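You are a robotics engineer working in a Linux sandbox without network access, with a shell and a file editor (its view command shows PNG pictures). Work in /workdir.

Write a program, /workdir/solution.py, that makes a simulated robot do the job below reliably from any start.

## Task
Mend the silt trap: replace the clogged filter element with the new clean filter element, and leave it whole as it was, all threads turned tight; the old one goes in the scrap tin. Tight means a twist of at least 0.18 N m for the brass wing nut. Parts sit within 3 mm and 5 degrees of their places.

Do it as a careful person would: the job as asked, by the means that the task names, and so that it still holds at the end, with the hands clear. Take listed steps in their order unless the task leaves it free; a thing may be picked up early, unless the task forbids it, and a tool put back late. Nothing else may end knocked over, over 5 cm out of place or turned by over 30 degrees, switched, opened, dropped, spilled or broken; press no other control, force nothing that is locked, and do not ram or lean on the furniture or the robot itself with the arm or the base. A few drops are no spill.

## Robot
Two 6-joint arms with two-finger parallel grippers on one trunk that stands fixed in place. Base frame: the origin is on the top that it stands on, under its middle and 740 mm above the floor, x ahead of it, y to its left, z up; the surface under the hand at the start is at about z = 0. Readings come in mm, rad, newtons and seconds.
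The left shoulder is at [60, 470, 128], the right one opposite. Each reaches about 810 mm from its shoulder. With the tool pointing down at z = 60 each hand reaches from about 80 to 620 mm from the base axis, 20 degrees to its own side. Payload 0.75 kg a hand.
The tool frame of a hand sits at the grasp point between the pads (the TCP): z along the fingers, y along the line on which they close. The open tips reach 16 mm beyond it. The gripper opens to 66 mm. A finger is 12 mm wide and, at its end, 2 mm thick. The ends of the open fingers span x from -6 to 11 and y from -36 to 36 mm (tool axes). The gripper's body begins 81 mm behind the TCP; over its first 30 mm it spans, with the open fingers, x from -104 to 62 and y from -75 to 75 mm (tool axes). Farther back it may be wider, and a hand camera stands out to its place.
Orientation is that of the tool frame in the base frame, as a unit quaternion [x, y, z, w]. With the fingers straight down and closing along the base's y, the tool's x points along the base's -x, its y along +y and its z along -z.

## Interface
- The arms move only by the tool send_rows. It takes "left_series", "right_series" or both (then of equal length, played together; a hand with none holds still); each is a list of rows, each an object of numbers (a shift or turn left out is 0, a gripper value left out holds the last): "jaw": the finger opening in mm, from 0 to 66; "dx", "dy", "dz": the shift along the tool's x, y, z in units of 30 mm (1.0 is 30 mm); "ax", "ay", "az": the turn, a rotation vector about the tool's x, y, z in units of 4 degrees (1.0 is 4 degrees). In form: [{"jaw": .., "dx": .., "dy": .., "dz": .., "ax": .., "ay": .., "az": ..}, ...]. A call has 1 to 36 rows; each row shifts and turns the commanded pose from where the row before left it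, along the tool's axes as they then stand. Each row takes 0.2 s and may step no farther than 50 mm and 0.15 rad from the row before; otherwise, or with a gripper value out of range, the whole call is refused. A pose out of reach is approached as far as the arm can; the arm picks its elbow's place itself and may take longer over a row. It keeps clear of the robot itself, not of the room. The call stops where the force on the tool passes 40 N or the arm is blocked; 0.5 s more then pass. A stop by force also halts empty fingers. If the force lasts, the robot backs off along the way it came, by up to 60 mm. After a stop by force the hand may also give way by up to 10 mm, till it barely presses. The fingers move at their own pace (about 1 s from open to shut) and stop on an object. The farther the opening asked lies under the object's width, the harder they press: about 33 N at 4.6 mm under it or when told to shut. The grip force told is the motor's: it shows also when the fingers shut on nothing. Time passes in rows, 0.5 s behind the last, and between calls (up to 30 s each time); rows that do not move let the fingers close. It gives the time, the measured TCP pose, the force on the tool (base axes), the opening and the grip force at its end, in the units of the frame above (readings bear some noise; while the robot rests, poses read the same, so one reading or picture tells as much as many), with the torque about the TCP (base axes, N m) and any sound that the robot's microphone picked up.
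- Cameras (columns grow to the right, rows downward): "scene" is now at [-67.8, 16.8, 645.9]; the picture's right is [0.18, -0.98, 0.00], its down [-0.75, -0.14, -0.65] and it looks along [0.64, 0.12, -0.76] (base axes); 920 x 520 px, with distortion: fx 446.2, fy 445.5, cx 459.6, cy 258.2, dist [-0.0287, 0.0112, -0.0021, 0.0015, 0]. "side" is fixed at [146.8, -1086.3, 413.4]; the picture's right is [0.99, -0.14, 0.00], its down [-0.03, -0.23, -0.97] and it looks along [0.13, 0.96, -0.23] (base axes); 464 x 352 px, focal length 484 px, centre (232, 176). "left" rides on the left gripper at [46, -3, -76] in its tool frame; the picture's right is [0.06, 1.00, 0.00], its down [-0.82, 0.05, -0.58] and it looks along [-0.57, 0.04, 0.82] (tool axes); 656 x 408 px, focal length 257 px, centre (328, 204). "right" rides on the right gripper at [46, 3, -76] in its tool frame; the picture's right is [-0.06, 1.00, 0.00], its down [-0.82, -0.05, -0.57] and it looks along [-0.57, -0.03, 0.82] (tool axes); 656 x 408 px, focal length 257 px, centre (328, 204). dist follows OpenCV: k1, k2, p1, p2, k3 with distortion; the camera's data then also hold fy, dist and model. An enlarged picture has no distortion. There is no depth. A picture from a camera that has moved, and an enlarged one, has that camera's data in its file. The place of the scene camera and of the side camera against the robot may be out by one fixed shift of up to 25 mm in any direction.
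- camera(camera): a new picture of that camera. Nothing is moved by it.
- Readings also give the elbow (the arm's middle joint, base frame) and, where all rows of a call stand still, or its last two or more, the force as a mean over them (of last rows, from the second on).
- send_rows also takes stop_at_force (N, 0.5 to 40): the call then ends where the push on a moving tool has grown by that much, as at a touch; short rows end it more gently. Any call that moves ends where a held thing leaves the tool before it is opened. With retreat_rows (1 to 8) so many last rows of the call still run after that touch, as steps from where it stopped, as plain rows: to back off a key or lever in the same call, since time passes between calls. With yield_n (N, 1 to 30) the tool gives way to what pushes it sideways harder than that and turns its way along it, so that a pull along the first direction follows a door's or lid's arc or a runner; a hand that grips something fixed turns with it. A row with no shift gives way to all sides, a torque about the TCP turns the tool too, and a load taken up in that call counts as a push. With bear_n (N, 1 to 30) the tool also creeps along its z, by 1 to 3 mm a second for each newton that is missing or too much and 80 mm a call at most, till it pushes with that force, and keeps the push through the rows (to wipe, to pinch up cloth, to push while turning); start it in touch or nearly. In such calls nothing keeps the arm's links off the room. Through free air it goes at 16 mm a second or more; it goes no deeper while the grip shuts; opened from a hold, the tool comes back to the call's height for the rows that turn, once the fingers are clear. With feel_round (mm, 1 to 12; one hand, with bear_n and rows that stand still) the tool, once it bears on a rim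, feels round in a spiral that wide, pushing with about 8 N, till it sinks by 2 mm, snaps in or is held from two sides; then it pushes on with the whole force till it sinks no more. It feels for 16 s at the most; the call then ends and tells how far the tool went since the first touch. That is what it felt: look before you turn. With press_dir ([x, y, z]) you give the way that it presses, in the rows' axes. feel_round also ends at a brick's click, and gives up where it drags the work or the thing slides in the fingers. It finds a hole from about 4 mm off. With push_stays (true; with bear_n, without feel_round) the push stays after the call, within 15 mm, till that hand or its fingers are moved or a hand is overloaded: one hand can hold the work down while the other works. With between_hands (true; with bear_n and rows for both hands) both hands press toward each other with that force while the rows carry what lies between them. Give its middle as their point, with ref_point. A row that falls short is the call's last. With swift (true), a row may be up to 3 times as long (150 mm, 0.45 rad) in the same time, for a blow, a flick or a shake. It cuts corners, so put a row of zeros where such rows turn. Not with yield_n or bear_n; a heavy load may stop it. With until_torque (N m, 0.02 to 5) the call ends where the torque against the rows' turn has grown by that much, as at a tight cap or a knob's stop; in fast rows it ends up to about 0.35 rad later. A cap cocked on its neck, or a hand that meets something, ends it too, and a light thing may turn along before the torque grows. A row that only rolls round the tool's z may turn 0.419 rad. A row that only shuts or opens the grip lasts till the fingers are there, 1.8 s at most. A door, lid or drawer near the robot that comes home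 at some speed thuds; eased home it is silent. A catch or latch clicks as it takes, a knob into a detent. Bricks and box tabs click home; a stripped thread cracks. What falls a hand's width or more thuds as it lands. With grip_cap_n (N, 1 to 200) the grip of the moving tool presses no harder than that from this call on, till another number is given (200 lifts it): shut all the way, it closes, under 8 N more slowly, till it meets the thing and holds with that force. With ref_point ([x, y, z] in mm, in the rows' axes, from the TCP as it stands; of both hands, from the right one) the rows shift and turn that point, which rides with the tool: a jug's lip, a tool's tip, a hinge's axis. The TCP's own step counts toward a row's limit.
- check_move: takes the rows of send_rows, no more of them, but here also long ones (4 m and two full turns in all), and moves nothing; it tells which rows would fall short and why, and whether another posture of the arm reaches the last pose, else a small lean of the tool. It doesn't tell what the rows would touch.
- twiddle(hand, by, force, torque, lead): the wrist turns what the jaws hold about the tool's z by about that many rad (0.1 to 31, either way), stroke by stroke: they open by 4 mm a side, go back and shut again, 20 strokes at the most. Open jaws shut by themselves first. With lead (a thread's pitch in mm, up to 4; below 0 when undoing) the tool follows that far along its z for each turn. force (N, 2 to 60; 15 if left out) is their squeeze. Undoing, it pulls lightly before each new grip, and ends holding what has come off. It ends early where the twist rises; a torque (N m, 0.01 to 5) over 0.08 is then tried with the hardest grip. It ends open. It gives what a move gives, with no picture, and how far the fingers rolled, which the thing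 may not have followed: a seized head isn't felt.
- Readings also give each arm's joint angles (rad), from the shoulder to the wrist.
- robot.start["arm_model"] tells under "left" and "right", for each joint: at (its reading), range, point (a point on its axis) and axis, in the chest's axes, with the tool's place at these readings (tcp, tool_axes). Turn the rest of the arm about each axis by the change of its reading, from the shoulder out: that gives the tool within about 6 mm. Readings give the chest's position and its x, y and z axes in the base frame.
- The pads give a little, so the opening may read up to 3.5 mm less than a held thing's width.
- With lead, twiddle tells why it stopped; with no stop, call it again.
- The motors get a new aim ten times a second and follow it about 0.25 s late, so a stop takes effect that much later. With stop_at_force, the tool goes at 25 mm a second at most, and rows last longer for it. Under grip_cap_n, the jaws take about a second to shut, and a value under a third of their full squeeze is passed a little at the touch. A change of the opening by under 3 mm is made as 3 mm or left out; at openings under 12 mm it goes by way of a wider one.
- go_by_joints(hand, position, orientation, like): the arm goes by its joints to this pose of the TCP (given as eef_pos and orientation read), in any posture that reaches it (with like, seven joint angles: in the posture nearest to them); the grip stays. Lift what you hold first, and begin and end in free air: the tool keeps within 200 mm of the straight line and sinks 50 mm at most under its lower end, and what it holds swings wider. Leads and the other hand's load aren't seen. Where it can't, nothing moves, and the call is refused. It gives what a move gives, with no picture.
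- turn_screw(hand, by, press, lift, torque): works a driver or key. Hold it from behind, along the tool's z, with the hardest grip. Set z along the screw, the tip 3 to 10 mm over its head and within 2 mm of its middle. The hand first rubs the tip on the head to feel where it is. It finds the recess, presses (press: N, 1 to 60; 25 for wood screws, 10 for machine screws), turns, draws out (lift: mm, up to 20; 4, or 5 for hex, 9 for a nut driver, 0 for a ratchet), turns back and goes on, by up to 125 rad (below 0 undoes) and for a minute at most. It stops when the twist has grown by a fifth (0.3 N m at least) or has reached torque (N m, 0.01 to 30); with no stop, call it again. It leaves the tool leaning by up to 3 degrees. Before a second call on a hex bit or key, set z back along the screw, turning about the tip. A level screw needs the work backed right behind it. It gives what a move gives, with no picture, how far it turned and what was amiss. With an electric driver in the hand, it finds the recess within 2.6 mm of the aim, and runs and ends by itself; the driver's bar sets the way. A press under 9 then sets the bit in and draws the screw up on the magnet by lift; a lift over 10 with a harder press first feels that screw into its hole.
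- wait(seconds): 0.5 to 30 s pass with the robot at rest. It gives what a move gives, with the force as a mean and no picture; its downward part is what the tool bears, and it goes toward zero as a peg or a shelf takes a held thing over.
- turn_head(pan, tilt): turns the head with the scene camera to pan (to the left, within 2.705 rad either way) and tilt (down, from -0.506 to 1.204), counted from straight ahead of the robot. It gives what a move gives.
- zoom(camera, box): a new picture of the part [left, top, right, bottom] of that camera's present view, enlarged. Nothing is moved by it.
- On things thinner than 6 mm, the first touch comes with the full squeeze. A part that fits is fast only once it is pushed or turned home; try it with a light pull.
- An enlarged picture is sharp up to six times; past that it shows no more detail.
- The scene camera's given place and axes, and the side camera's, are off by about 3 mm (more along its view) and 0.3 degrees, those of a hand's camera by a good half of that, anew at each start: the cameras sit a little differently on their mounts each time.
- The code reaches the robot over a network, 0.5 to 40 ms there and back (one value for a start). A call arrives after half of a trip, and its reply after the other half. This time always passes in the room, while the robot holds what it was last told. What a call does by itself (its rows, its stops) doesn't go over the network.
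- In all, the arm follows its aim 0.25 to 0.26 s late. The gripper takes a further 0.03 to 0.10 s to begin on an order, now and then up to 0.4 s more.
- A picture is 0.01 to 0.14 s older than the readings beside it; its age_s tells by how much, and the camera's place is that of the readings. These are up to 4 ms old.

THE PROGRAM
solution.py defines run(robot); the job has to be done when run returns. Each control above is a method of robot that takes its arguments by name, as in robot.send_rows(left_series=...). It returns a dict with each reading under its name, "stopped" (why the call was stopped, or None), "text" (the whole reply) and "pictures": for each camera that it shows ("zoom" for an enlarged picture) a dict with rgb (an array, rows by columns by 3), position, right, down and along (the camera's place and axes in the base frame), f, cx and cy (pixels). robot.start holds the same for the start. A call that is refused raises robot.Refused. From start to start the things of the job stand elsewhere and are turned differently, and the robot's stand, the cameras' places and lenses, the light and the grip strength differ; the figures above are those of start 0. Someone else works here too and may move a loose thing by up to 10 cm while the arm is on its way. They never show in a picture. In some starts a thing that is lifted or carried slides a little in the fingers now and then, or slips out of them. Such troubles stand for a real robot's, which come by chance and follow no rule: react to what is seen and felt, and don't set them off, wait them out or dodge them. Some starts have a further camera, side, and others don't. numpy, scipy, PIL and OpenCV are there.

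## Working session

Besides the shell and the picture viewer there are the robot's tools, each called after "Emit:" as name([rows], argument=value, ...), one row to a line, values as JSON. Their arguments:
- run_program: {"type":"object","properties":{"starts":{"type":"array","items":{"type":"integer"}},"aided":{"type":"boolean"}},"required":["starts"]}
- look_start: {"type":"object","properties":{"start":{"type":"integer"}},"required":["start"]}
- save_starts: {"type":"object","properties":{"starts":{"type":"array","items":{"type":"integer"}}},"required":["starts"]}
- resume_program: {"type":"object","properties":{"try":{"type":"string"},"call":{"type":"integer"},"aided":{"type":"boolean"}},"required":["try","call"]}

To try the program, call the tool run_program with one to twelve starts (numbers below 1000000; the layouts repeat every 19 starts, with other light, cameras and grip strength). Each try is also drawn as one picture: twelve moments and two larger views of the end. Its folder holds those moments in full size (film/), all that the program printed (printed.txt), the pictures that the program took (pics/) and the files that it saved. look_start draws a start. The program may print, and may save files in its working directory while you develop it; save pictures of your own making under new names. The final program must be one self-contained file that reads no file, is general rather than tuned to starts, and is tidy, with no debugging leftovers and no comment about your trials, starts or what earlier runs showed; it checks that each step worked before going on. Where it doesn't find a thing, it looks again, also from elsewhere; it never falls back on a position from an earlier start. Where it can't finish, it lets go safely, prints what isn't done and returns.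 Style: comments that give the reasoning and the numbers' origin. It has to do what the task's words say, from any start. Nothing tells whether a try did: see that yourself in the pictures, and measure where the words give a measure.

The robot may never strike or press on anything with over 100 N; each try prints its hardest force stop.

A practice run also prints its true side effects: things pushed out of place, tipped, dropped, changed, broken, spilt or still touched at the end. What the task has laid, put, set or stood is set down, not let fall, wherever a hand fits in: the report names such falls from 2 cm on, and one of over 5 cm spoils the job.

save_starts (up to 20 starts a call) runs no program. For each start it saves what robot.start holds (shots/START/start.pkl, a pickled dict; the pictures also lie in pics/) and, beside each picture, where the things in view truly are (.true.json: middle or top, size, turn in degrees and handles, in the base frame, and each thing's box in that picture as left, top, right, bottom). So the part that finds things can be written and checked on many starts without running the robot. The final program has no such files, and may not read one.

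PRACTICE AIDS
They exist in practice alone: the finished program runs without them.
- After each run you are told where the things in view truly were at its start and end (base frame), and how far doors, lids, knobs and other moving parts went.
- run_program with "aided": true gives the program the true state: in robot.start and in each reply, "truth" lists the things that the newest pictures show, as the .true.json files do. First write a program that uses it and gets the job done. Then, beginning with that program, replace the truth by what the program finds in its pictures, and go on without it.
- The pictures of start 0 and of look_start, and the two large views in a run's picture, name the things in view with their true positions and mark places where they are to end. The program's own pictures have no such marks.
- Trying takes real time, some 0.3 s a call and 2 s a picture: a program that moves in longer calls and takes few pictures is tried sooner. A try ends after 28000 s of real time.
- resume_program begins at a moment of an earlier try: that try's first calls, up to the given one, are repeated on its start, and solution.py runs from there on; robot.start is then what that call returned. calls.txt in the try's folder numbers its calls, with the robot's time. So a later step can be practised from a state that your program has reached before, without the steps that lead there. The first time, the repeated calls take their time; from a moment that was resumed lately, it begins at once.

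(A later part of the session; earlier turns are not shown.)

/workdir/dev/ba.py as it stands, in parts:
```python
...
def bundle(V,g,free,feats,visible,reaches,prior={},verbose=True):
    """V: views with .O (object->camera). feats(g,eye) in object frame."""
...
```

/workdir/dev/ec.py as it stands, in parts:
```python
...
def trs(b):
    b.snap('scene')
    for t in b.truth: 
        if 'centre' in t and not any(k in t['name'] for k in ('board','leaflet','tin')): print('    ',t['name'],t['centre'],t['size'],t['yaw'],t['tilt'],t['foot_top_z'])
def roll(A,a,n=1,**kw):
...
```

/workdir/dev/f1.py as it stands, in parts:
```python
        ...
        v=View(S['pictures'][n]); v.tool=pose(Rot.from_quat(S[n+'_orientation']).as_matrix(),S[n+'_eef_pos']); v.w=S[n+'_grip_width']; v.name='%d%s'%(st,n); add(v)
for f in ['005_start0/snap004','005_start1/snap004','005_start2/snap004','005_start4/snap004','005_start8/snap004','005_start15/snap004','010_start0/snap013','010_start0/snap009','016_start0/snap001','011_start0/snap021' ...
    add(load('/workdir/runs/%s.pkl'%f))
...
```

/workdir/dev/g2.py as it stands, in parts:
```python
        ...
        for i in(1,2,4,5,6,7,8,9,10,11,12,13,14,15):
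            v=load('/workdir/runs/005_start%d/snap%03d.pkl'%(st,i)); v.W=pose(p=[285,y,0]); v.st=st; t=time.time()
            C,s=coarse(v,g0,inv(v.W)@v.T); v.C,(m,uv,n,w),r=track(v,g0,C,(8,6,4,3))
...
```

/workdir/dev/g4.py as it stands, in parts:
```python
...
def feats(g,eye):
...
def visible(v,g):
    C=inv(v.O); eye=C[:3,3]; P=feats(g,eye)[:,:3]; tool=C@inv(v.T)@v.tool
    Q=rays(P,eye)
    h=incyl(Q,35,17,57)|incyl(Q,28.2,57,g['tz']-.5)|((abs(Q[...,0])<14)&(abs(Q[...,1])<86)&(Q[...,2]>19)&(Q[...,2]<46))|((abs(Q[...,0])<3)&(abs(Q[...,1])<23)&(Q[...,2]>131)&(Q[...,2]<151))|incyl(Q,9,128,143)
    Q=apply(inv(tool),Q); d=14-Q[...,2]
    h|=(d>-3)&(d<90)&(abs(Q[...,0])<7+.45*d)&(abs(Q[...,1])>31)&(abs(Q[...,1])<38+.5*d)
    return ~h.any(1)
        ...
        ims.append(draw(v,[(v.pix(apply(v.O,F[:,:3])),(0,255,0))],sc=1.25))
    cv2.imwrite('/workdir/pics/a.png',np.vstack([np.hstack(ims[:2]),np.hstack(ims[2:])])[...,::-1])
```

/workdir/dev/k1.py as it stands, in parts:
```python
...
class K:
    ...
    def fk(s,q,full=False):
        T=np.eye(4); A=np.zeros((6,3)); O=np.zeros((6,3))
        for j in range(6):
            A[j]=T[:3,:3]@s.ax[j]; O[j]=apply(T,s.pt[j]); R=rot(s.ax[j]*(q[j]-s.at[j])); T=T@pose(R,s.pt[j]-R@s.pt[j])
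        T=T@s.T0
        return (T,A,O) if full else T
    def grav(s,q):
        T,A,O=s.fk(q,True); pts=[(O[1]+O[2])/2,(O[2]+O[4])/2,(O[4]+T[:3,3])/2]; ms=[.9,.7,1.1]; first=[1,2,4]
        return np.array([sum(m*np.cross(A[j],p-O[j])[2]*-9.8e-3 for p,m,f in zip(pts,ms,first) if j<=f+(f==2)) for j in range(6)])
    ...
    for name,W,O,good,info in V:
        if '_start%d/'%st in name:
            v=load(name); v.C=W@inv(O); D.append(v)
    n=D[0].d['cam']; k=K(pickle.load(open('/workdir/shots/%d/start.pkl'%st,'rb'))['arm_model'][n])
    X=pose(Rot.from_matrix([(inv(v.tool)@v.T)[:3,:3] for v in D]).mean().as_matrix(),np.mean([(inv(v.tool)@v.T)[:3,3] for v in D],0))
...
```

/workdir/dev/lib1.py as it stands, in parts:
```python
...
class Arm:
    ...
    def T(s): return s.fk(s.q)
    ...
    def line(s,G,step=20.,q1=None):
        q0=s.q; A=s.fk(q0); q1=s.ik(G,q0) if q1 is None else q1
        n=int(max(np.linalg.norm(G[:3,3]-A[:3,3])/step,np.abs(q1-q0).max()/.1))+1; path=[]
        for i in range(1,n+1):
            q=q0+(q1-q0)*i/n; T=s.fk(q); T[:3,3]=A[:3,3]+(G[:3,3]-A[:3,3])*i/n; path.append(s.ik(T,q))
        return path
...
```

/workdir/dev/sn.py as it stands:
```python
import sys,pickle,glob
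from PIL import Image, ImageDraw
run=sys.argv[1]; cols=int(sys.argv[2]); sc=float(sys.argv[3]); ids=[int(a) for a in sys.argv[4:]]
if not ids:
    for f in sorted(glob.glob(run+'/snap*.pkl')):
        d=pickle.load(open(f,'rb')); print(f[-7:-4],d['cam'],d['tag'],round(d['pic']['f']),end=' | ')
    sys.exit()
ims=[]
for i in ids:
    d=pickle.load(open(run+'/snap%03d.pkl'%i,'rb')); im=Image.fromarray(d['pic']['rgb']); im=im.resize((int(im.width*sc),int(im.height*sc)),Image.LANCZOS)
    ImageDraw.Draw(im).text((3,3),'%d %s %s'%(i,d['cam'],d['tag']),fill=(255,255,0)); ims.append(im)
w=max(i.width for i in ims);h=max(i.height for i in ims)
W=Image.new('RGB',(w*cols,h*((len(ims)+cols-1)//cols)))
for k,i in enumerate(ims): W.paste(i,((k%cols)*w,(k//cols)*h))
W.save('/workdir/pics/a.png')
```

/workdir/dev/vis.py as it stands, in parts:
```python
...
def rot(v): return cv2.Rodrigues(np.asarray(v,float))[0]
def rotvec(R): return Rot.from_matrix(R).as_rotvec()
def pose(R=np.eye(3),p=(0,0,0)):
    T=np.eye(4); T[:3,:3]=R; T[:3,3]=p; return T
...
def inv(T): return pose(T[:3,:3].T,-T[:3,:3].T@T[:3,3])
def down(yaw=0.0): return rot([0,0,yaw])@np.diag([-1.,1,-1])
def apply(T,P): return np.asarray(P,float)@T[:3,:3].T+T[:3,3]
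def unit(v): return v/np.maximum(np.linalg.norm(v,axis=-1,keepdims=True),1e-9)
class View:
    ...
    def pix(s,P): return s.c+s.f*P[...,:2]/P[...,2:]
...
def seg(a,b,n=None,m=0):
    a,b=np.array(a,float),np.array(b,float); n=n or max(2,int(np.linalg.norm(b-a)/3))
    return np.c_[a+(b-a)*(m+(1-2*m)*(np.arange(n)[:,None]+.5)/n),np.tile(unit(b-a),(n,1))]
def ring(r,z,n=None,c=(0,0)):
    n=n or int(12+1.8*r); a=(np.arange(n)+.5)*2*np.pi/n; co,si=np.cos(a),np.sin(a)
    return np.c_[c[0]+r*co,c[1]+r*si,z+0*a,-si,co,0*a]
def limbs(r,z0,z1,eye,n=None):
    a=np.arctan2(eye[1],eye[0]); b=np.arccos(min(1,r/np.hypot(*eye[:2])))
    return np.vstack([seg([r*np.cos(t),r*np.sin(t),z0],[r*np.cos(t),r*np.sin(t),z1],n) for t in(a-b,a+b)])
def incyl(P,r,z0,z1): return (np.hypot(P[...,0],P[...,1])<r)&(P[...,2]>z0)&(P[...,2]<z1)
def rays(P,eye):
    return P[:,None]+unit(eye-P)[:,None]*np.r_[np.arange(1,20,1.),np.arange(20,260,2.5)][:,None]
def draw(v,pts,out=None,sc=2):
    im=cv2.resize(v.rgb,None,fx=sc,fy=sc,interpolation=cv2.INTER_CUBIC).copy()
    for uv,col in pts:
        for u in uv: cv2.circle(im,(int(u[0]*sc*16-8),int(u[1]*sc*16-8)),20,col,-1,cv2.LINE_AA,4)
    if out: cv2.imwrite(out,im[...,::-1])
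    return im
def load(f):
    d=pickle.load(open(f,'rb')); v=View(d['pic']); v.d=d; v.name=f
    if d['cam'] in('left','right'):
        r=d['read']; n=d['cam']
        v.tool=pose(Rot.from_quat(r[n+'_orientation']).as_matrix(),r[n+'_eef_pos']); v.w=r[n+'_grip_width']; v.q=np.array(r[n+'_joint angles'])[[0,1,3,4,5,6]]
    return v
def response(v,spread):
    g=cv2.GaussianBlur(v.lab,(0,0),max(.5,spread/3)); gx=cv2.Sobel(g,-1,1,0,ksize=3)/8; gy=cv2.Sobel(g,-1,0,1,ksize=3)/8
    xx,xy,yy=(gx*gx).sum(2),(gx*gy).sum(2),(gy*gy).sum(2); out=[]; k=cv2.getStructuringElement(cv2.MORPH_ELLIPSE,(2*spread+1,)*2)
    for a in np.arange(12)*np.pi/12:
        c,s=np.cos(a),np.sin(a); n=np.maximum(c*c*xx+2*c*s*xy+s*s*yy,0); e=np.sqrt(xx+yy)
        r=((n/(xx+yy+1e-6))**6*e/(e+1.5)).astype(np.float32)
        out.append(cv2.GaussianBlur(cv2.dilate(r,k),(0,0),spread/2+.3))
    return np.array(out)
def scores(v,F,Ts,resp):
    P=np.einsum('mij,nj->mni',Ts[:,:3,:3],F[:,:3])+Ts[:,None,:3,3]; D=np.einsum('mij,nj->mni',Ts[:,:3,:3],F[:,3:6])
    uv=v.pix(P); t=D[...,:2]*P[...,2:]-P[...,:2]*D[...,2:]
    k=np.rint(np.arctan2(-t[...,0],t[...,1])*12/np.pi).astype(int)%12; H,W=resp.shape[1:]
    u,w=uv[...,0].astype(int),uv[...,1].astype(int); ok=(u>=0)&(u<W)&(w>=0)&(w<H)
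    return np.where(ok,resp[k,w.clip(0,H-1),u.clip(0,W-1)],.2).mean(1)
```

```bash
cd /workdir/dev && cat > k2.py <<'EOF'
from k1 import *
import g4, ba
g,V=pickle.load(open('V2.pkl','rb'))
fing={0:[3.16,-0.06,-0.96],1:[5.24,-1.07,1.6],2:[1.31,0.65,2.25],4:[2.4,-0.3,3.76],8:[4.55,0.04,1.96],15:[2.12,-1.36,2.79]}
for st in(0,1,2,4,8,15):
    D=[]
    for name,W,O,good,info in V:
        if '_start%d/'%st in name:
            v=load(name); v.C=W@inv(O); D.append(v); WW=W
    for i in(16,17):
        v=load('/workdir/runs/005_start%d/snap%03d.pkl'%(st,i)); v.O=inv(v.T)@WW
        F=g4.feats(g,inv(v.O)[:3,3])[g4.visible(v,g)][::2]; T=v.O; resp=response(v,4); mid=apply(T,[0,0,60]); Ts=[]
        sh=np.array([[a,b,0] for a in np.arange(-30,31,2.5) for b in np.arange(-30,31,2.5)])
        for yaw in np.radians(np.arange(-7.5,7.6,2.5)):
            for dz in(-14,-7,0,7,14):
                A=T@pose(rot([0,0,yaw])); A[:3,3]+=unit(mid)*dz; A=np.repeat(A[None],len(sh),0); A[:,:3,3]+=sh; Ts.append(A)
        Ts=np.vstack(Ts); v.O=Ts[scores(v,F,Ts,resp).argmax()]
        ba.bundle([v],g,[],g4.feats,g4.visible,(10,8,6,4,3,2),verbose=False); v.C=WW@inv(v.O)
        if v.good>.75: D.append(v)
    n=D[0].d['cam']; k=K(pickle.load(open('/workdir/shots/%d/start.pkl'%st,'rb'))['arm_model'][n])
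    X=pose(Rot.from_matrix([(inv(v.tool)@v.T)[:3,:3] for v in D]).mean().as_matrix(),np.mean([(inv(v.tool)@v.T)[:3,3] for v in D],0))
    for v in D:
        G=v.T@inv(X); e=lambda q:np.r_[(k.fk(q)-G)[:3,3],200*rotvec(k.fk(q)[:3,:3]@G[:3,:3].T)]
        v.qq=least_squares(e,v.q).x
    def res(x,raw=False):
        out=[]
        for i,v in enumerate(D):
            bl=np.zeros(6); bl[3:5]=x[13+2*i:15+2*i]
            C=k.fk(v.qq+x[:6]+bl+x[12]*k.grav(v.qq)*[0,0,1,0,0,0])@pose(p=x[6:9])@X@pose(rot(x[9:12])); P=v.tool[:3,3]+[0,0,-60]
            E=C@inv(v.C); out.append(np.r_[apply(E,P)-P,np.degrees(rotvec(E[:3,:3]))])
        out=np.array(out)
        return out if raw else np.r_[(out/[.15,.15,.3,.07,.07,.07]).ravel(),x[:6]/.04,x[6:9]/4,x[9:12]/.004,x[12]/.003,x[13:]/.005]
    r=least_squares(res,np.zeros(13+2*len(D))); o=res(r.x,True)
    print(st,n,len(D),'dq',np.degrees(r.x[:6]),'cam',r.x[6:9],np.degrees(r.x[9:12]),'sag',r.x[12]*1000,'rms',o.std(0),'finger',np.array(fing[st])+r.x[6:9])
    print('   j4',np.degrees(r.x[13::2]));print('   j5',np.degrees(r.x[14::2]))
print('tilt',np.array([np.degrees(rotvec(v.tool[:3,:3]@down().T))[:2] for v in D]).T)
EOF
python3 k2.py
```

```text
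0 left 16 dq [-0.09  0.33 -2.12 -0.27  1.08 -3.79] cam [-0.74 -0.08  5.25] [0.34 0.01 0.05] sag 4.729616621197247 rms [0.29 0.15 0.27 0.14 0.28 0.1 ] finger [ 2.42 -0.14  4.29]
   j4 [ 0.07  0.04  0.03  0.07 -0.07  0.02  0.01  0.06 -0.13 -0.12 -0.07 -0.07 -0.01 -0.03  0.1   0.09]
   j5 [-0.02 -0.03  0.05  0.03  0.02  0.02 -0.03 -0.05 -0.01 -0.03  0.18  0.15 -0.12 -0.17  0.03  0.  ]
1 left 15 dq [-0.63  0.07 -1.02  0.97  0.64 -5.6 ] cam [-2.52  0.56  0.95] [0.18 0.07 0.11] sag 3.9523036526647215 rms [0.33 0.13 0.21 0.12 0.31 0.04] finger [ 2.72 -0.51  2.55]
   j4 [ 0.06  0.08  0.05  0.09  0.04  0.02 -0.02  0.07 -0.16 -0.14 -0.05 -0.05  0.    0.03 -0.  ]
   j5 [ 0.12  0.04  0.08 -0.1   0.13  0.05  0.09 -0.44  0.05 -0.03  0.05 -0.02  0.05 -0.01 -0.05]
2 right 15 dq [-0.26  0.89 -3.23 -1.73  3.07 -1.3 ] cam [0.78 0.15 0.56] [ 0.48 -0.16 -0.13] sag 6.83805439089321 rms [0.34 0.27 0.67 0.26 0.31 0.11] finger [2.09 0.8  2.81]
   j4 [-0.   -0.    0.02  0.   -0.02 -0.02 -0.09 -0.09 -0.22 -0.23  0.13  0.07  0.05  0.06  0.32]
   j5 [ 0.03 -0.07  0.04 -0.07 -0.   -0.09  0.1   0.02  0.08 -0.04  0.15  0.05  0.01 -0.27  0.11]
4 right 16 dq [-0.8   0.21 -1.73  0.79  0.9   1.66] cam [ 0.95  0.38 -1.4 ] [ 0.33 -0.14 -0.08] sag 5.715395798987364 rms [0.23 0.19 0.37 0.18 0.22 0.06] finger [3.35 0.08 2.36]
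   j4 [ 0.08  0.04  0.03  0.02  0.04  0.03  0.   -0.06 -0.19 -0.07  0.03  0.02  0.01 -0.02  0.04  0.  ]
   j5 [ 0.   -0.05 -0.01 -0.01  0.04 -0.03  0.04  0.03  0.07  0.08  0.02 -0.03 -0.09 -0.16  0.05  0.06]
8 right 16 dq [ 0.84 -0.78  1.97 -0.77 -2.32  1.18] cam [-1.5  -0.15  3.16] [-0.04 -0.08 -0.04] sag -5.076841484634068 rms [0.32 0.16 0.32 0.13 0.31 0.07] finger [ 3.05 -0.11  5.12]
   j4 [ 0.05  0.16  0.06  0.12  0.08  0.12 -0.    0.07 -0.03  0.04 -0.13 -0.07 -0.17 -0.18 -0.08 -0.06]
   j5 [-0.06 -0.05 -0.02 -0.02 -0.   -0.04 -0.08 -0.1  -0.14 -0.15  0.36  0.35 -0.11 -0.09  0.07  0.04]
15 left 16 dq [ 0.3   0.54 -2.23 -1.05  0.59 -2.39] cam [ 0.71  1.71 -1.52] [ 0.14 -0.08 -0.03] sag 8.269502158344451 rms [0.12 0.05 0.26 0.04 0.11 0.04] finger [2.83 0.35 1.27]
   j4 [ 0.02  0.03 -0.04 -0.04 -0.02  0.04 -0.05 -0.03 -0.12 -0.07  0.1   0.11  0.04  0.04 -0.02  0.  ]
   j5 [ 0.02  0.05 -0.02  0.03  0.05  0.03  0.02  0.04  0.02  0.05 -0.23 -0.27  0.13  0.14 -0.03 -0.  ]
tilt [[ -1.03   2.18  -1.15   2.06  -0.69   2.32  -1.04   2.43  -1.15   2.06 -26.71 -24.37  -0.12   2.55   0.72  -1.62]
 [  0.46   0.57   0.34   0.46   0.46  -0.46   0.     1.04  -5.16  -5.62  -0.12   0.23  29.43  30.15  -0.36   4.49]]
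```

```bash
cd /workdir/dev && cat > n1.py <<'EOF'
from ba import *
import g4
g,V=pickle.load(open('V2.pkl','rb')); ims=[]
for k,x in ((8,-2.2),(12,2.2),(8+28,-2.2),(12+28,2.2)):
    name,W,O,good,info=V[k]; v=load(name)
    Y,Z=np.meshgrid(np.arange(-25,25,1/14),np.arange(155,125,-1/14)); P=np.stack([x+0*Y,Y,Z],-1); uv=(v.pix(apply(O,P))-.5).astype(np.float32)
    im=cv2.remap(v.rgb,uv[...,0],uv[...,1],cv2.INTER_CUBIC).copy()
    for y in range(-25,25,5): cv2.line(im,((y+25)*14,0),((y+25)*14,500),(0,255,0),1)
    for z in range(126,155,5): cv2.line(im,(0,(155-z)*14),(700,(155-z)*14),(0,255,0),1); cv2.putText(im,str(z),(0,(155-z)*14),0,.5,(255,0,0))
    ims.append(im)
cv2.imwrite('/workdir/pics/a.png',np.vstack([np.hstack(ims[:2]),np.hstack(ims[2:])])[...,::-1])
EOF
python3 n1.py
```

```text
(no output)
```

View /workdir/pics/a.png

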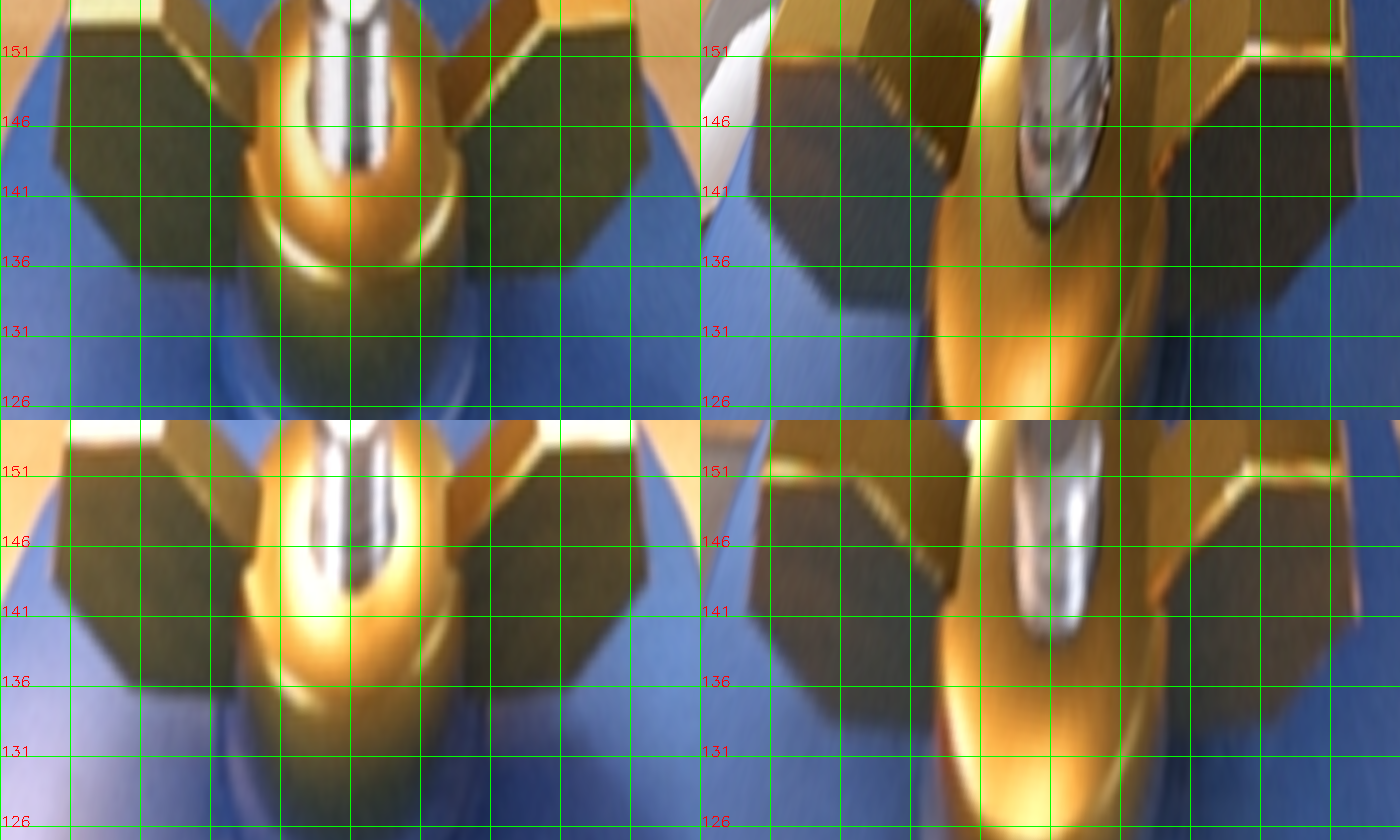

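```bash
cd /workdir/dev && cat > p1.py <<'EOF'
from ba import *
import sys
from matplotlib_path import *
EOF
cat > p1.py <<'EOF'
from ba import *
import sys
def fingers_in(Q,v):
    Q=apply(inv(v.tool)@v.T,Q); d=15-Q[...,2]; y=abs(Q[...,1])-v.w/2
    return (d>-1)&(d<90)&(abs(Q[...,0]-5.5)<6+.2*d)&(y>-.3)&(y<3+.55*d)
def nutf(g,eye):
    W=[(8.3,g['z0']),(g['y1'],g['z1']),(g['y2'],g['z2']),(g['y3'],g['z3']),(g['y4'],g['z3']),(8,g['z5'])]; F=[]; t=g['t']
    for s in(-1,1):
        for x in(-t,t):
            for (a,b),(c,d) in zip(W,W[1:]): F.append(seg([x,s*a,b],[x,s*c,d],5,.05))
        for a,b in W[1:5]: F.append(seg([-t,s*a,b],[t,s*a,b],3,.1))
    F+=[ring(g['hr'],g['hz'],32),ring(g['br'],g['bz'],32),ring(g['or'],g['oz'],16)]
    return np.vstack(F)
def nuts(Q):
    y=abs(Q[...,1]); z=Q[...,2]
    return incyl(Q,7.7,.5,11)|((abs(Q[...,0])<2)&(z>2.3)&(z<19.2)&(y<20.6)&(z>2.5+(y-16)*1.33)&(z<11+(y-7.5)*1.23))
def cylf(g,eye): return np.vstack([ring(g['tr'],g['tz'],60),ring(g['br'],g['bz'],60),ring(g['or'],g['oz'],24),limbs(g['lr'],g['bz']+1,g['tz']-1,eye,g['n'])])
def bowlf(g,eye): return np.vstack([cylf(g,eye),ring(g['sr'],g['sz'],30)])
R='/workdir/runs/'
SETS=dict(
 nut=(dict(z0=1.5,y1=16,z1=2,y2=22,z2=10,y3=21,z3=19.7,y4=14,z5=12,t=2.3,hr=8,hz=11.3,br=8.2,bz=.7,oz=12,**{'or':3.5}),nutf,nuts,['z0','y1','z1','z2','y3','y4','z5','t','hr','hz','br','bz','or','oz'],
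    [('010_start0',13),('010_start0',1),('010_start0',4),('010_start0',9),('016_start0',1),('016_start0',3),('009_start0',2),('009_start0',6),('008_start0',1),('012_start0',10),('012_start0',11),('010_start0',3),('010_start0',8),('016_start0',2)],'nut'),
 disc=(dict(tr=17.6,tz=12.5,br=17.6,bz=.5,oz=12,lr=17.8,n=3,**{'or':3.5}),cylf,lambda Q:incyl(Q,17,.5,12.2)&~incyl(Q,4.5,9,14),['tr','br','bz','or','oz'],
    [('011_start0',i) for i in(7,9,10,13,16,21,14,17,8)]+[('012_start0',5),('012_start0',6)],'disc'),
 old=(dict(tr=21.3,tz=57.5,br=21.3,bz=.5,oz=58,lr=21.5,n=16,**{'or':9}),cylf,lambda Q:incyl(Q,20.7,.5,57.2),['tr','br','or','oz'],
    [('011_start0',i) for i in(23,24,26,27,30,33,25,28,31)],'clogged'),
 clean=(dict(tr=21.3,tz=57.5,br=21.3,bz=.5,oz=58,lr=21.5,n=16,**{'or':9}),cylf,lambda Q:incyl(Q,20.7,.5,57.2),['tr','br','or','oz'],
    [('012_start0',1),('012_start0',2)],'clean'),
 bowl=(dict(tr=28.9,tz=78,br=29,bz=.5,oz=82,lr=29.2,n=20,sr=9.5,sz=81,**{'or':4}),bowlf,lambda Q:incyl(Q,28.2,.5,77.5)|incyl(Q,9,70,81),['br','bz','or','oz','sr','sz','lr'],
    [('010_start0',i) for i in(15,16,20,21,24,27,30,9,25,28)]+[('011_start0',4),('012_start0',8),('012_start0',9)],'bowl'))
for key in sys.argv[1:]:
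    g,feats,solid,free,pics,name=SETS[key]; V=[]
    def visible(v,g):
        eye=inv(v.O)[:3,3]; Q=rays(feats(g,eye)[:,:3],eye); h=solid(Q)
        if v.d['cam']=='left': h|=fingers_in(apply(v.O,Q),v)
        return ~h.any(1)
    for run,i in pics:
        v=load(R+run+'/snap%03d.pkl'%i); t=[t for t in v.d['truth'] if name in t['name']]
        if not t: print('none',run,i); continue
        t=t[0]; W=pose(rot([0,0,np.radians(t['yaw']+90)]),[*t['centre'][:2],t['foot_top_z'][0]])
        if v.d['cam']=='left': C=v.tool@pose(rot([0,0,np.radians(3.77)]),[-1,1,3])@inv(v.tool)@v.T
        else: C=v.T
        v.O=inv(C)@W; v.k=max(1,v.f/500); v.damp=[1e-3]*3+[300,300,1e3]
        resp=response(v,3); F=feats(g,inv(v.O)[:3,3])[visible(v,g)]; m=8 if v.d['cam']=='left' else 20
        sh=np.array([[a,b,c] for a in np.arange(-m,m+.1,m/12) for b in np.arange(-m,m+.1,m/12) for c in np.arange(-9,9.1,3)])
        Ts=np.repeat(v.O[None],len(sh),0); Ts[:,:3,3]+=sh; s=scores(v,F,Ts,resp); v.O=Ts[s.argmax()]; v.s=s.max(); V.append(v)
    bundle(V,g,[],feats,visible,(6,4))
    g=bundle(V,g,free,feats,visible,(4,3,3,2,2))
    print([(round(float(v.s),2),round(float(v.good),2)) for v in V])
    ims=[draw(v,[(v.pix(apply(v.O,feats(g,inv(v.O)[:3,3])[visible(v,g)][:,:3])),(0,255,0))],sc=.75) for v in V][:12]
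    ims+=[ims[0]*0]*(-len(ims)%3)
    cv2.imwrite('/workdir/pics/%s.png'%key,np.vstack([np.hstack(ims[i:i+3]) for i in range(0,len(ims),3)])[...,::-1])
EOF
python3 sn.py ../runs/012_start0 1 1; echo; python3 p1.py nut disc old clean bowl
```

```text
001 left clean 514 | 002 left clean 375 | 003 scene  446 | 004 scene  446 | 005 left disc 514 | 006 left disc 656 | 007 scene  446 | 008 scene  446 | 009 left bowl 514 | 010 left bowl 257 | 011 scene  446 | 012 scene  446 | 013 left nut 514 | 014 left nut 839 | 015 scene  446 | 016 left nut 839 | 
6 good 0.56 {}
4 good 0.62 {}
4 good 0.69 {'z0': 1.68, 'y1': 15.8, 'z1': 2.36, 'z2': 10.22, 'y3': 21.01, 'y4': 14.11, 'z5': 12.15, 't': 2.17, 'hr': 8.04, 'hz': 11.18, 'br': 8.03, 'bz': 0.91, 'or': 3.39, 'oz': 11.41}
3 good 0.72 {'z0': 1.61, 'y1': 15.89, 'z1': 2.41, 'z2': 10.18, 'y3': 21.04, 'y4': 14.12, 'z5': 12.11, 't': 2.16, 'hr': 8.05, 'hz': 11.16, 'br': 7.94, 'bz': 0.87, 'or': 3.37, 'oz': 11.22}
3 good 0.72 {'z0': 1.63, 'y1': 15.91, 'z1': 2.45, 'z2': 10.19, 'y3': 21.04, 'y4': 14.12, 'z5': 12.12, 't': 2.16, 'hr': 8.06, 'hz': 11.17, 'br': 7.81, 'bz': 0.84, 'or': 3.36, 'oz': 11.18}
2 good 0.74 {'z0': 1.58, 'y1': 15.94, 'z1': 2.46, 'z2': 10.13, 'y3': 21.09, 'y4': 14.14, 'z5': 12.11, 't': 2.17, 'hr': 8.07, 'hz': 11.16, 'br': 7.72, 'bz': 0.8, 'or': 3.36, 'oz': 11.13}
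2 good 0.74 {'z0': 1.53, 'y1': 15.94, 'z1': 2.41, 'z2': 10.1, 'y3': 21.09, 'y4': 14.14, 'z5': 12.1, 't': 2.17, 'hr': 8.06, 'hz': 11.14, 'br': 7.66, 'bz': 0.66, 'or': 3.36, 'oz': 11.1}
[(0.66, 0.82), (0.74, 0.87), (0.6, 0.78), (0.56, 0.85), (0.58, 0.61), (0.63, 0.72), (0.68, 0.8), (0.69, 0.88), (0.67, 0.84), (0.29, 0.34), (0.53, 0.84), (0.42, 0.47), (0.41, 0.62), (0.5, 0.89)]Traceback (most recent call last):
  File "/workdir/dev/p1.py", line 52, in <module>
    cv2.imwrite('/workdir/pics/%s.png'%key,np.vstack([np.hstack(ims[i:i+3]) for i in range(0,len(ims),3)])[...,::-1])
                                                      ~~~~~~~~~^^^^^^^^^^^^
    return _nx.concatenate(arrs, 1, dtype=dtype, casting=casting)
           ~~~~~~~~~~~~~~~^^^^^^^^^^^^^^^^^^^^^^^^^^^^^^^^^^^^^^^
ValueError: all the input array dimensions except for the concatenation axis must match exactly, but along dimension 0, the array at index 0 has size 306 and the array at index 1 has size 390
```

```bash
cd /workdir/dev && sed -i "s/('012_start0',10),('012_start0',11)/('012_start0',13),('012_start0',14)/; s/('012_start0',8),('012_start0',9)/('012_start0',9),('012_start0',10)/" p1.py && python3 p1.py nut disc old clean bowl | grep -v "^[346] good"
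```

```text
2 good 0.77 {'z0': 1.78, 'y1': 15.89, 'z1': 2.5, 'z2': 10.15, 'y3': 21.09, 'y4': 14.14, 'z5': 12.07, 't': 2.16, 'hr': 8.09, 'hz': 11.17, 'br': 8.46, 'bz': 0.91, 'or': 3.36, 'oz': 11.11}
2 good 0.77 {'z0': 1.83, 'y1': 15.89, 'z1': 2.53, 'z2': 10.16, 'y3': 21.11, 'y4': 14.16, 'z5': 12.09, 't': 2.16, 'hr': 8.1, 'hz': 11.19, 'br': 8.46, 'bz': 0.93, 'or': 3.37, 'oz': 11.13}
[(0.66, 0.76), (0.74, 0.9), (0.6, 0.86), (0.56, 0.88), (0.58, 0.61), (0.63, 0.72), (0.68, 0.84), (0.69, 0.86), (0.67, 0.84), (0.65, 0.74), (0.65, 0.86), (0.42, 0.48), (0.41, 0.59), (0.5, 0.84)]
2 good 0.61 {'tr': 17.37, 'br': 17.43, 'bz': 0.03, 'or': 3.34, 'oz': 10.82}
2 good 0.62 {'tr': 17.36, 'br': 17.43, 'bz': -0.01, 'or': 3.35, 'oz': 10.75}
[(0.59, 0.63), (0.58, 0.57), (0.59, 0.47), (0.58, 0.61), (0.57, 0.6), (0.76, 0.7), (0.41, 0.67), (0.53, 0.85), (0.27, 0.4), (0.75, 0.75), (0.56, 0.58)]
2 good 0.58 {'tr': 21.63, 'br': 21.63, 'or': 8.26, 'oz': 56.98}
2 good 0.58 {'tr': 21.62, 'br': 21.63, 'or': 8.26, 'oz': 56.89}
[(0.63, 0.9), (0.59, 0.89), (0.58, 0.67), (0.52, 0.58), (0.52, 0.57), (0.52, 0.61), (0.25, 0.27), (0.34, 0.34), (0.39, 0.42)]
2 good 0.84 {'tr': 21.47, 'br': 21.53, 'or': 8.28, 'oz': 56.91}
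2 good 0.84 {'tr': 21.47, 'br': 21.52, 'or': 8.28, 'oz': 56.88}
[(0.71, 0.9), (0.67, 0.78)]
2 good 0.74 {'br': 29.21, 'bz': 0.18, 'or': 3.95, 'oz': 82.21, 'sr': 9.75, 'sz': 81.75, 'lr': 29.15}
2 good 0.74 {'br': 29.19, 'bz': 0.11, 'or': 3.95, 'oz': 82.22, 'sr': 9.78, 'sz': 81.72, 'lr': 29.15}
[(0.76, 0.86), (0.58, 0.58), (0.68, 0.69), (0.75, 0.8), (0.76, 0.88), (0.75, 0.9), (0.74, 0.89), (0.52, 0.53), (0.55, 0.57), (0.47, 0.37), (0.77, 0.84), (0.76, 0.87), (0.75, 0.87)]
```

View /workdir/pics/nut.png

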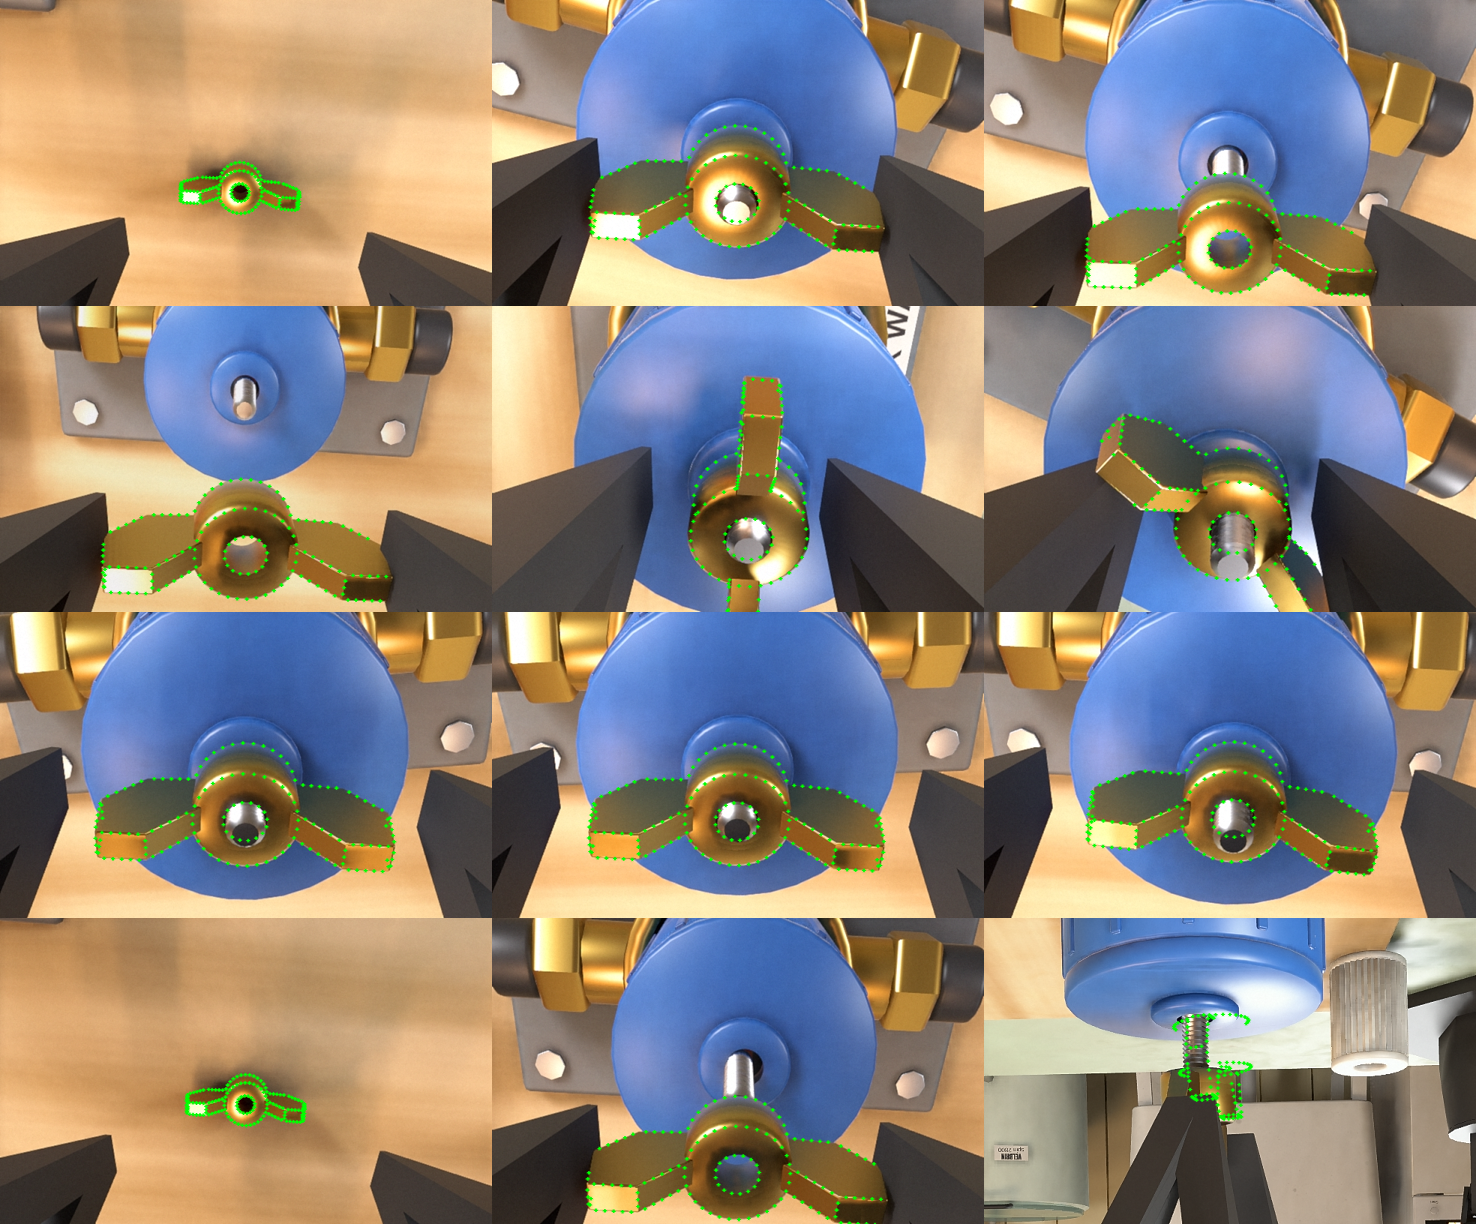

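```bash
cd /workdir/dev && cat > c1.py <<'EOF'
from vis import *
ims=[]
for s in range(19):
    S=pickle.load(open('/workdir/shots/%d/start.pkl'%s,'rb')); p=S['pictures']['scene']; T=json.load(open('/workdir/shots/%d/pics/000_scene.true.json'%s))['things']
    t=[t for t in T if 'clean' in t['name']][0]; b=t['box']; u,v=(b[0]+b[2])//2,(b[1]+b[3])//2
    im=cv2.getRectSubPix(p['rgb'],(80,80),(u,v)); ims.append(cv2.resize(im,(256,256),interpolation=cv2.INTER_CUBIC))
    print(s,t['centre'],t['yaw'],t['tilt'],S['head pan, tilt'],p['position'],S['left_eef_pos'],S['right_eef_pos'])
ims.append(ims[0]*0)
cv2.imwrite('/workdir/pics/a.png',np.vstack([np.hstack(ims[i:i+5]) for i in range(0,20,5)])[...,::-1])
print({k:(v if k!='rgb' else 0) for k,v in p.items()})
from k1 import K
for n in('left','right'):
    k=K(S['arm_model'][n]); T,A,O=k.fk(np.zeros(6),True); print(n); print(np.c_[O,A]); print(T)
EOF
python3 c1.py
```

```text
0 [197.0, 343.0, 38.0] -175.0 0 [0.18, 0.862] [-67.8  16.8 645.9] [308.6, 175.0, 275.6] [285.3, -53.0, 274.0]
1 [250.0, 259.0, 38.0] 78.0 0 [-0.024, 1.045] [-80.7  -1.9 630.1] [338.7, 245.9, 276.3] [278.6, -78.9, 275.0]
2 [221.0, 195.0, 38.0] -140.0 0 [0.009, 1.031] [-79.5   0.6 631.1] [286.9, 43.6, 274.3] [304.0, -181.8, 276.5]
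3 [132.0, 67.0, 22.0] 80.0 90 [0.093, 1.089] [-84.9   7.1 626.7] [328.7, 134.1, 274.8] [316.0, -160.2, 275.5]
4 [214.0, 206.0, 38.0] 66.0 0 [0.117, 1.185] [-94.    7.8 619.8] [278.4, 82.3, 274.6] [289.0, -204.9, 276.2]
5 [148.0, 264.0, 21.0] 92.0 90 [-0.033, 1.086] [-84.3  -2.6 626.9] [335.8, 114.9, 274.8] [296.1, -194.4, 298.9]
6 [193.0, 202.0, 38.0] -170.0 0 [-0.005, 1.035] [-79.8  -0.5 630.9] [283.3, 64.1, 273.9] [322.0, -267.7, 275.7]
7 [361.0, 347.0, 38.0] 97.0 0 [0.363, 1.023] [-84.   28.9 631.9] [292.3, 200.6, 276.2] [281.4, -72.1, 274.3]
8 [214.0, 237.0, 38.0] 82.0 0 [0.072, 1.019] [-78.6   5.8 632.2] [277.4, 85.4, 274.8] [326.6, -137.6, 274.8]
9 [257.0, 251.0, 38.0] -166.0 0 [0.159, 0.857] [-67.   14.9 646.5] [279.0, 79.9, 275.2] [304.2, -182.2, 274.9]
10 [210.0, 213.0, 38.0] 77.0 0 [-0.033, 0.881] [-67.7  -3.  644.1] [313.9, 165.3, 274.8] [329.2, -131.5, 274.7]
11 [146.0, 159.0, 22.0] -85.0 90 [0.044, 1.075] [-83.3   3.3 627.8] [308.7, 175.0, 306.0] [283.0, -63.8, 274.5]
12 [288.0, 256.0, 38.0] -30.0 0 [0.115, 1.007] [-78.    9.5 633.1] [296.3, 194.2, 276.2] [275.3, -91.2, 274.8]
13 [196.0, 134.0, 38.0] -43.0 0 [0.063, 0.988] [-76.    5.2 634.8] [287.9, 40.6, 273.6] [295.6, -194.8, 276.1]
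14 [369.0, 184.0, 38.0] 3.0 0 [-0.145, 0.981] [-76.1 -12.2 635.4] [277.9, 83.3, 274.4] [293.7, -197.5, 275.9]
15 [146.0, 208.0, 22.0] 86.0 90 [0.319, 1.147] [-93.4  22.1 622.5] [302.4, 185.3, 276.2] [282.4, -67.2, 274.1]
16 [258.0, 128.0, 38.0] 102.0 0 [-0.222, 0.944] [-74.5 -19.4 638.4] [285.9, 50.3, 273.9] [333.1, -294.6, 306.6]
17 [291.0, 363.0, 38.0] 33.0 0 [0.192, 1.009] [-79.1  15.7 633. ] [336.4, 248.8, 275.9] [281.1, -72.5, 274.6]
18 [254.0, 185.0, 38.0] -10.0 0 [0.157, 0.934] [-72.6  13.9 639.4] [288.4, 34.2, 274.7] [298.1, -191.6, 275.7]
{'position': array([-72.6,  13.9, 639.4]), 'right': array([ 0.16, -0.99,  0.  ]), 'down': array([-0.79, -0.13, -0.6 ]), 'along': array([ 0.59,  0.09, -0.8 ]), 'f': 400.3, 'cx': 459.6, 'cy': 258.2, 'fy': 399.7, 'dist': array([-0.03,  0.01, -0.  ,  0.  ,  0.  ]), 'model': 'radial', 'age_s': 0.028, 'rgb': 0}
left
[[ 60.   470.    80.     0.     0.    -1.  ]
 [ 60.   470.   128.    -0.     1.     0.  ]
 [119.55 470.   428.09  -0.     1.    -0.  ]
 [119.57 469.96 628.02  -0.     0.    -1.  ]
 [119.54 469.98 728.03   0.     1.    -0.  ]
 [119.53 470.01 832.84  -0.     0.    -1.  ]]
[[  1.     0.    -0.   119.46]
 [ -0.     1.    -0.   470.01]
 [  0.     0.     1.   927.84]
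 [  0.     0.     0.     1.  ]]
right
[[  60.   -470.     80.      0.      0.      1.  ]
 [  60.   -470.    128.      0.      1.      0.  ]
 [ 119.54 -469.95  428.08    0.      1.      0.  ]
 [ 119.53 -470.    628.08   -0.      0.      1.  ]
 [ 119.57 -470.02  728.07   -0.      1.      0.  ]
 [ 119.53 -470.03  832.77    0.     -0.      1.  ]]
[[   1.     -0.     -0.    119.49]
 [   0.      1.     -0.   -470.1 ]
 [   0.      0.      1.    927.78]
 [   0.      0.      0.      1.  ]]
```

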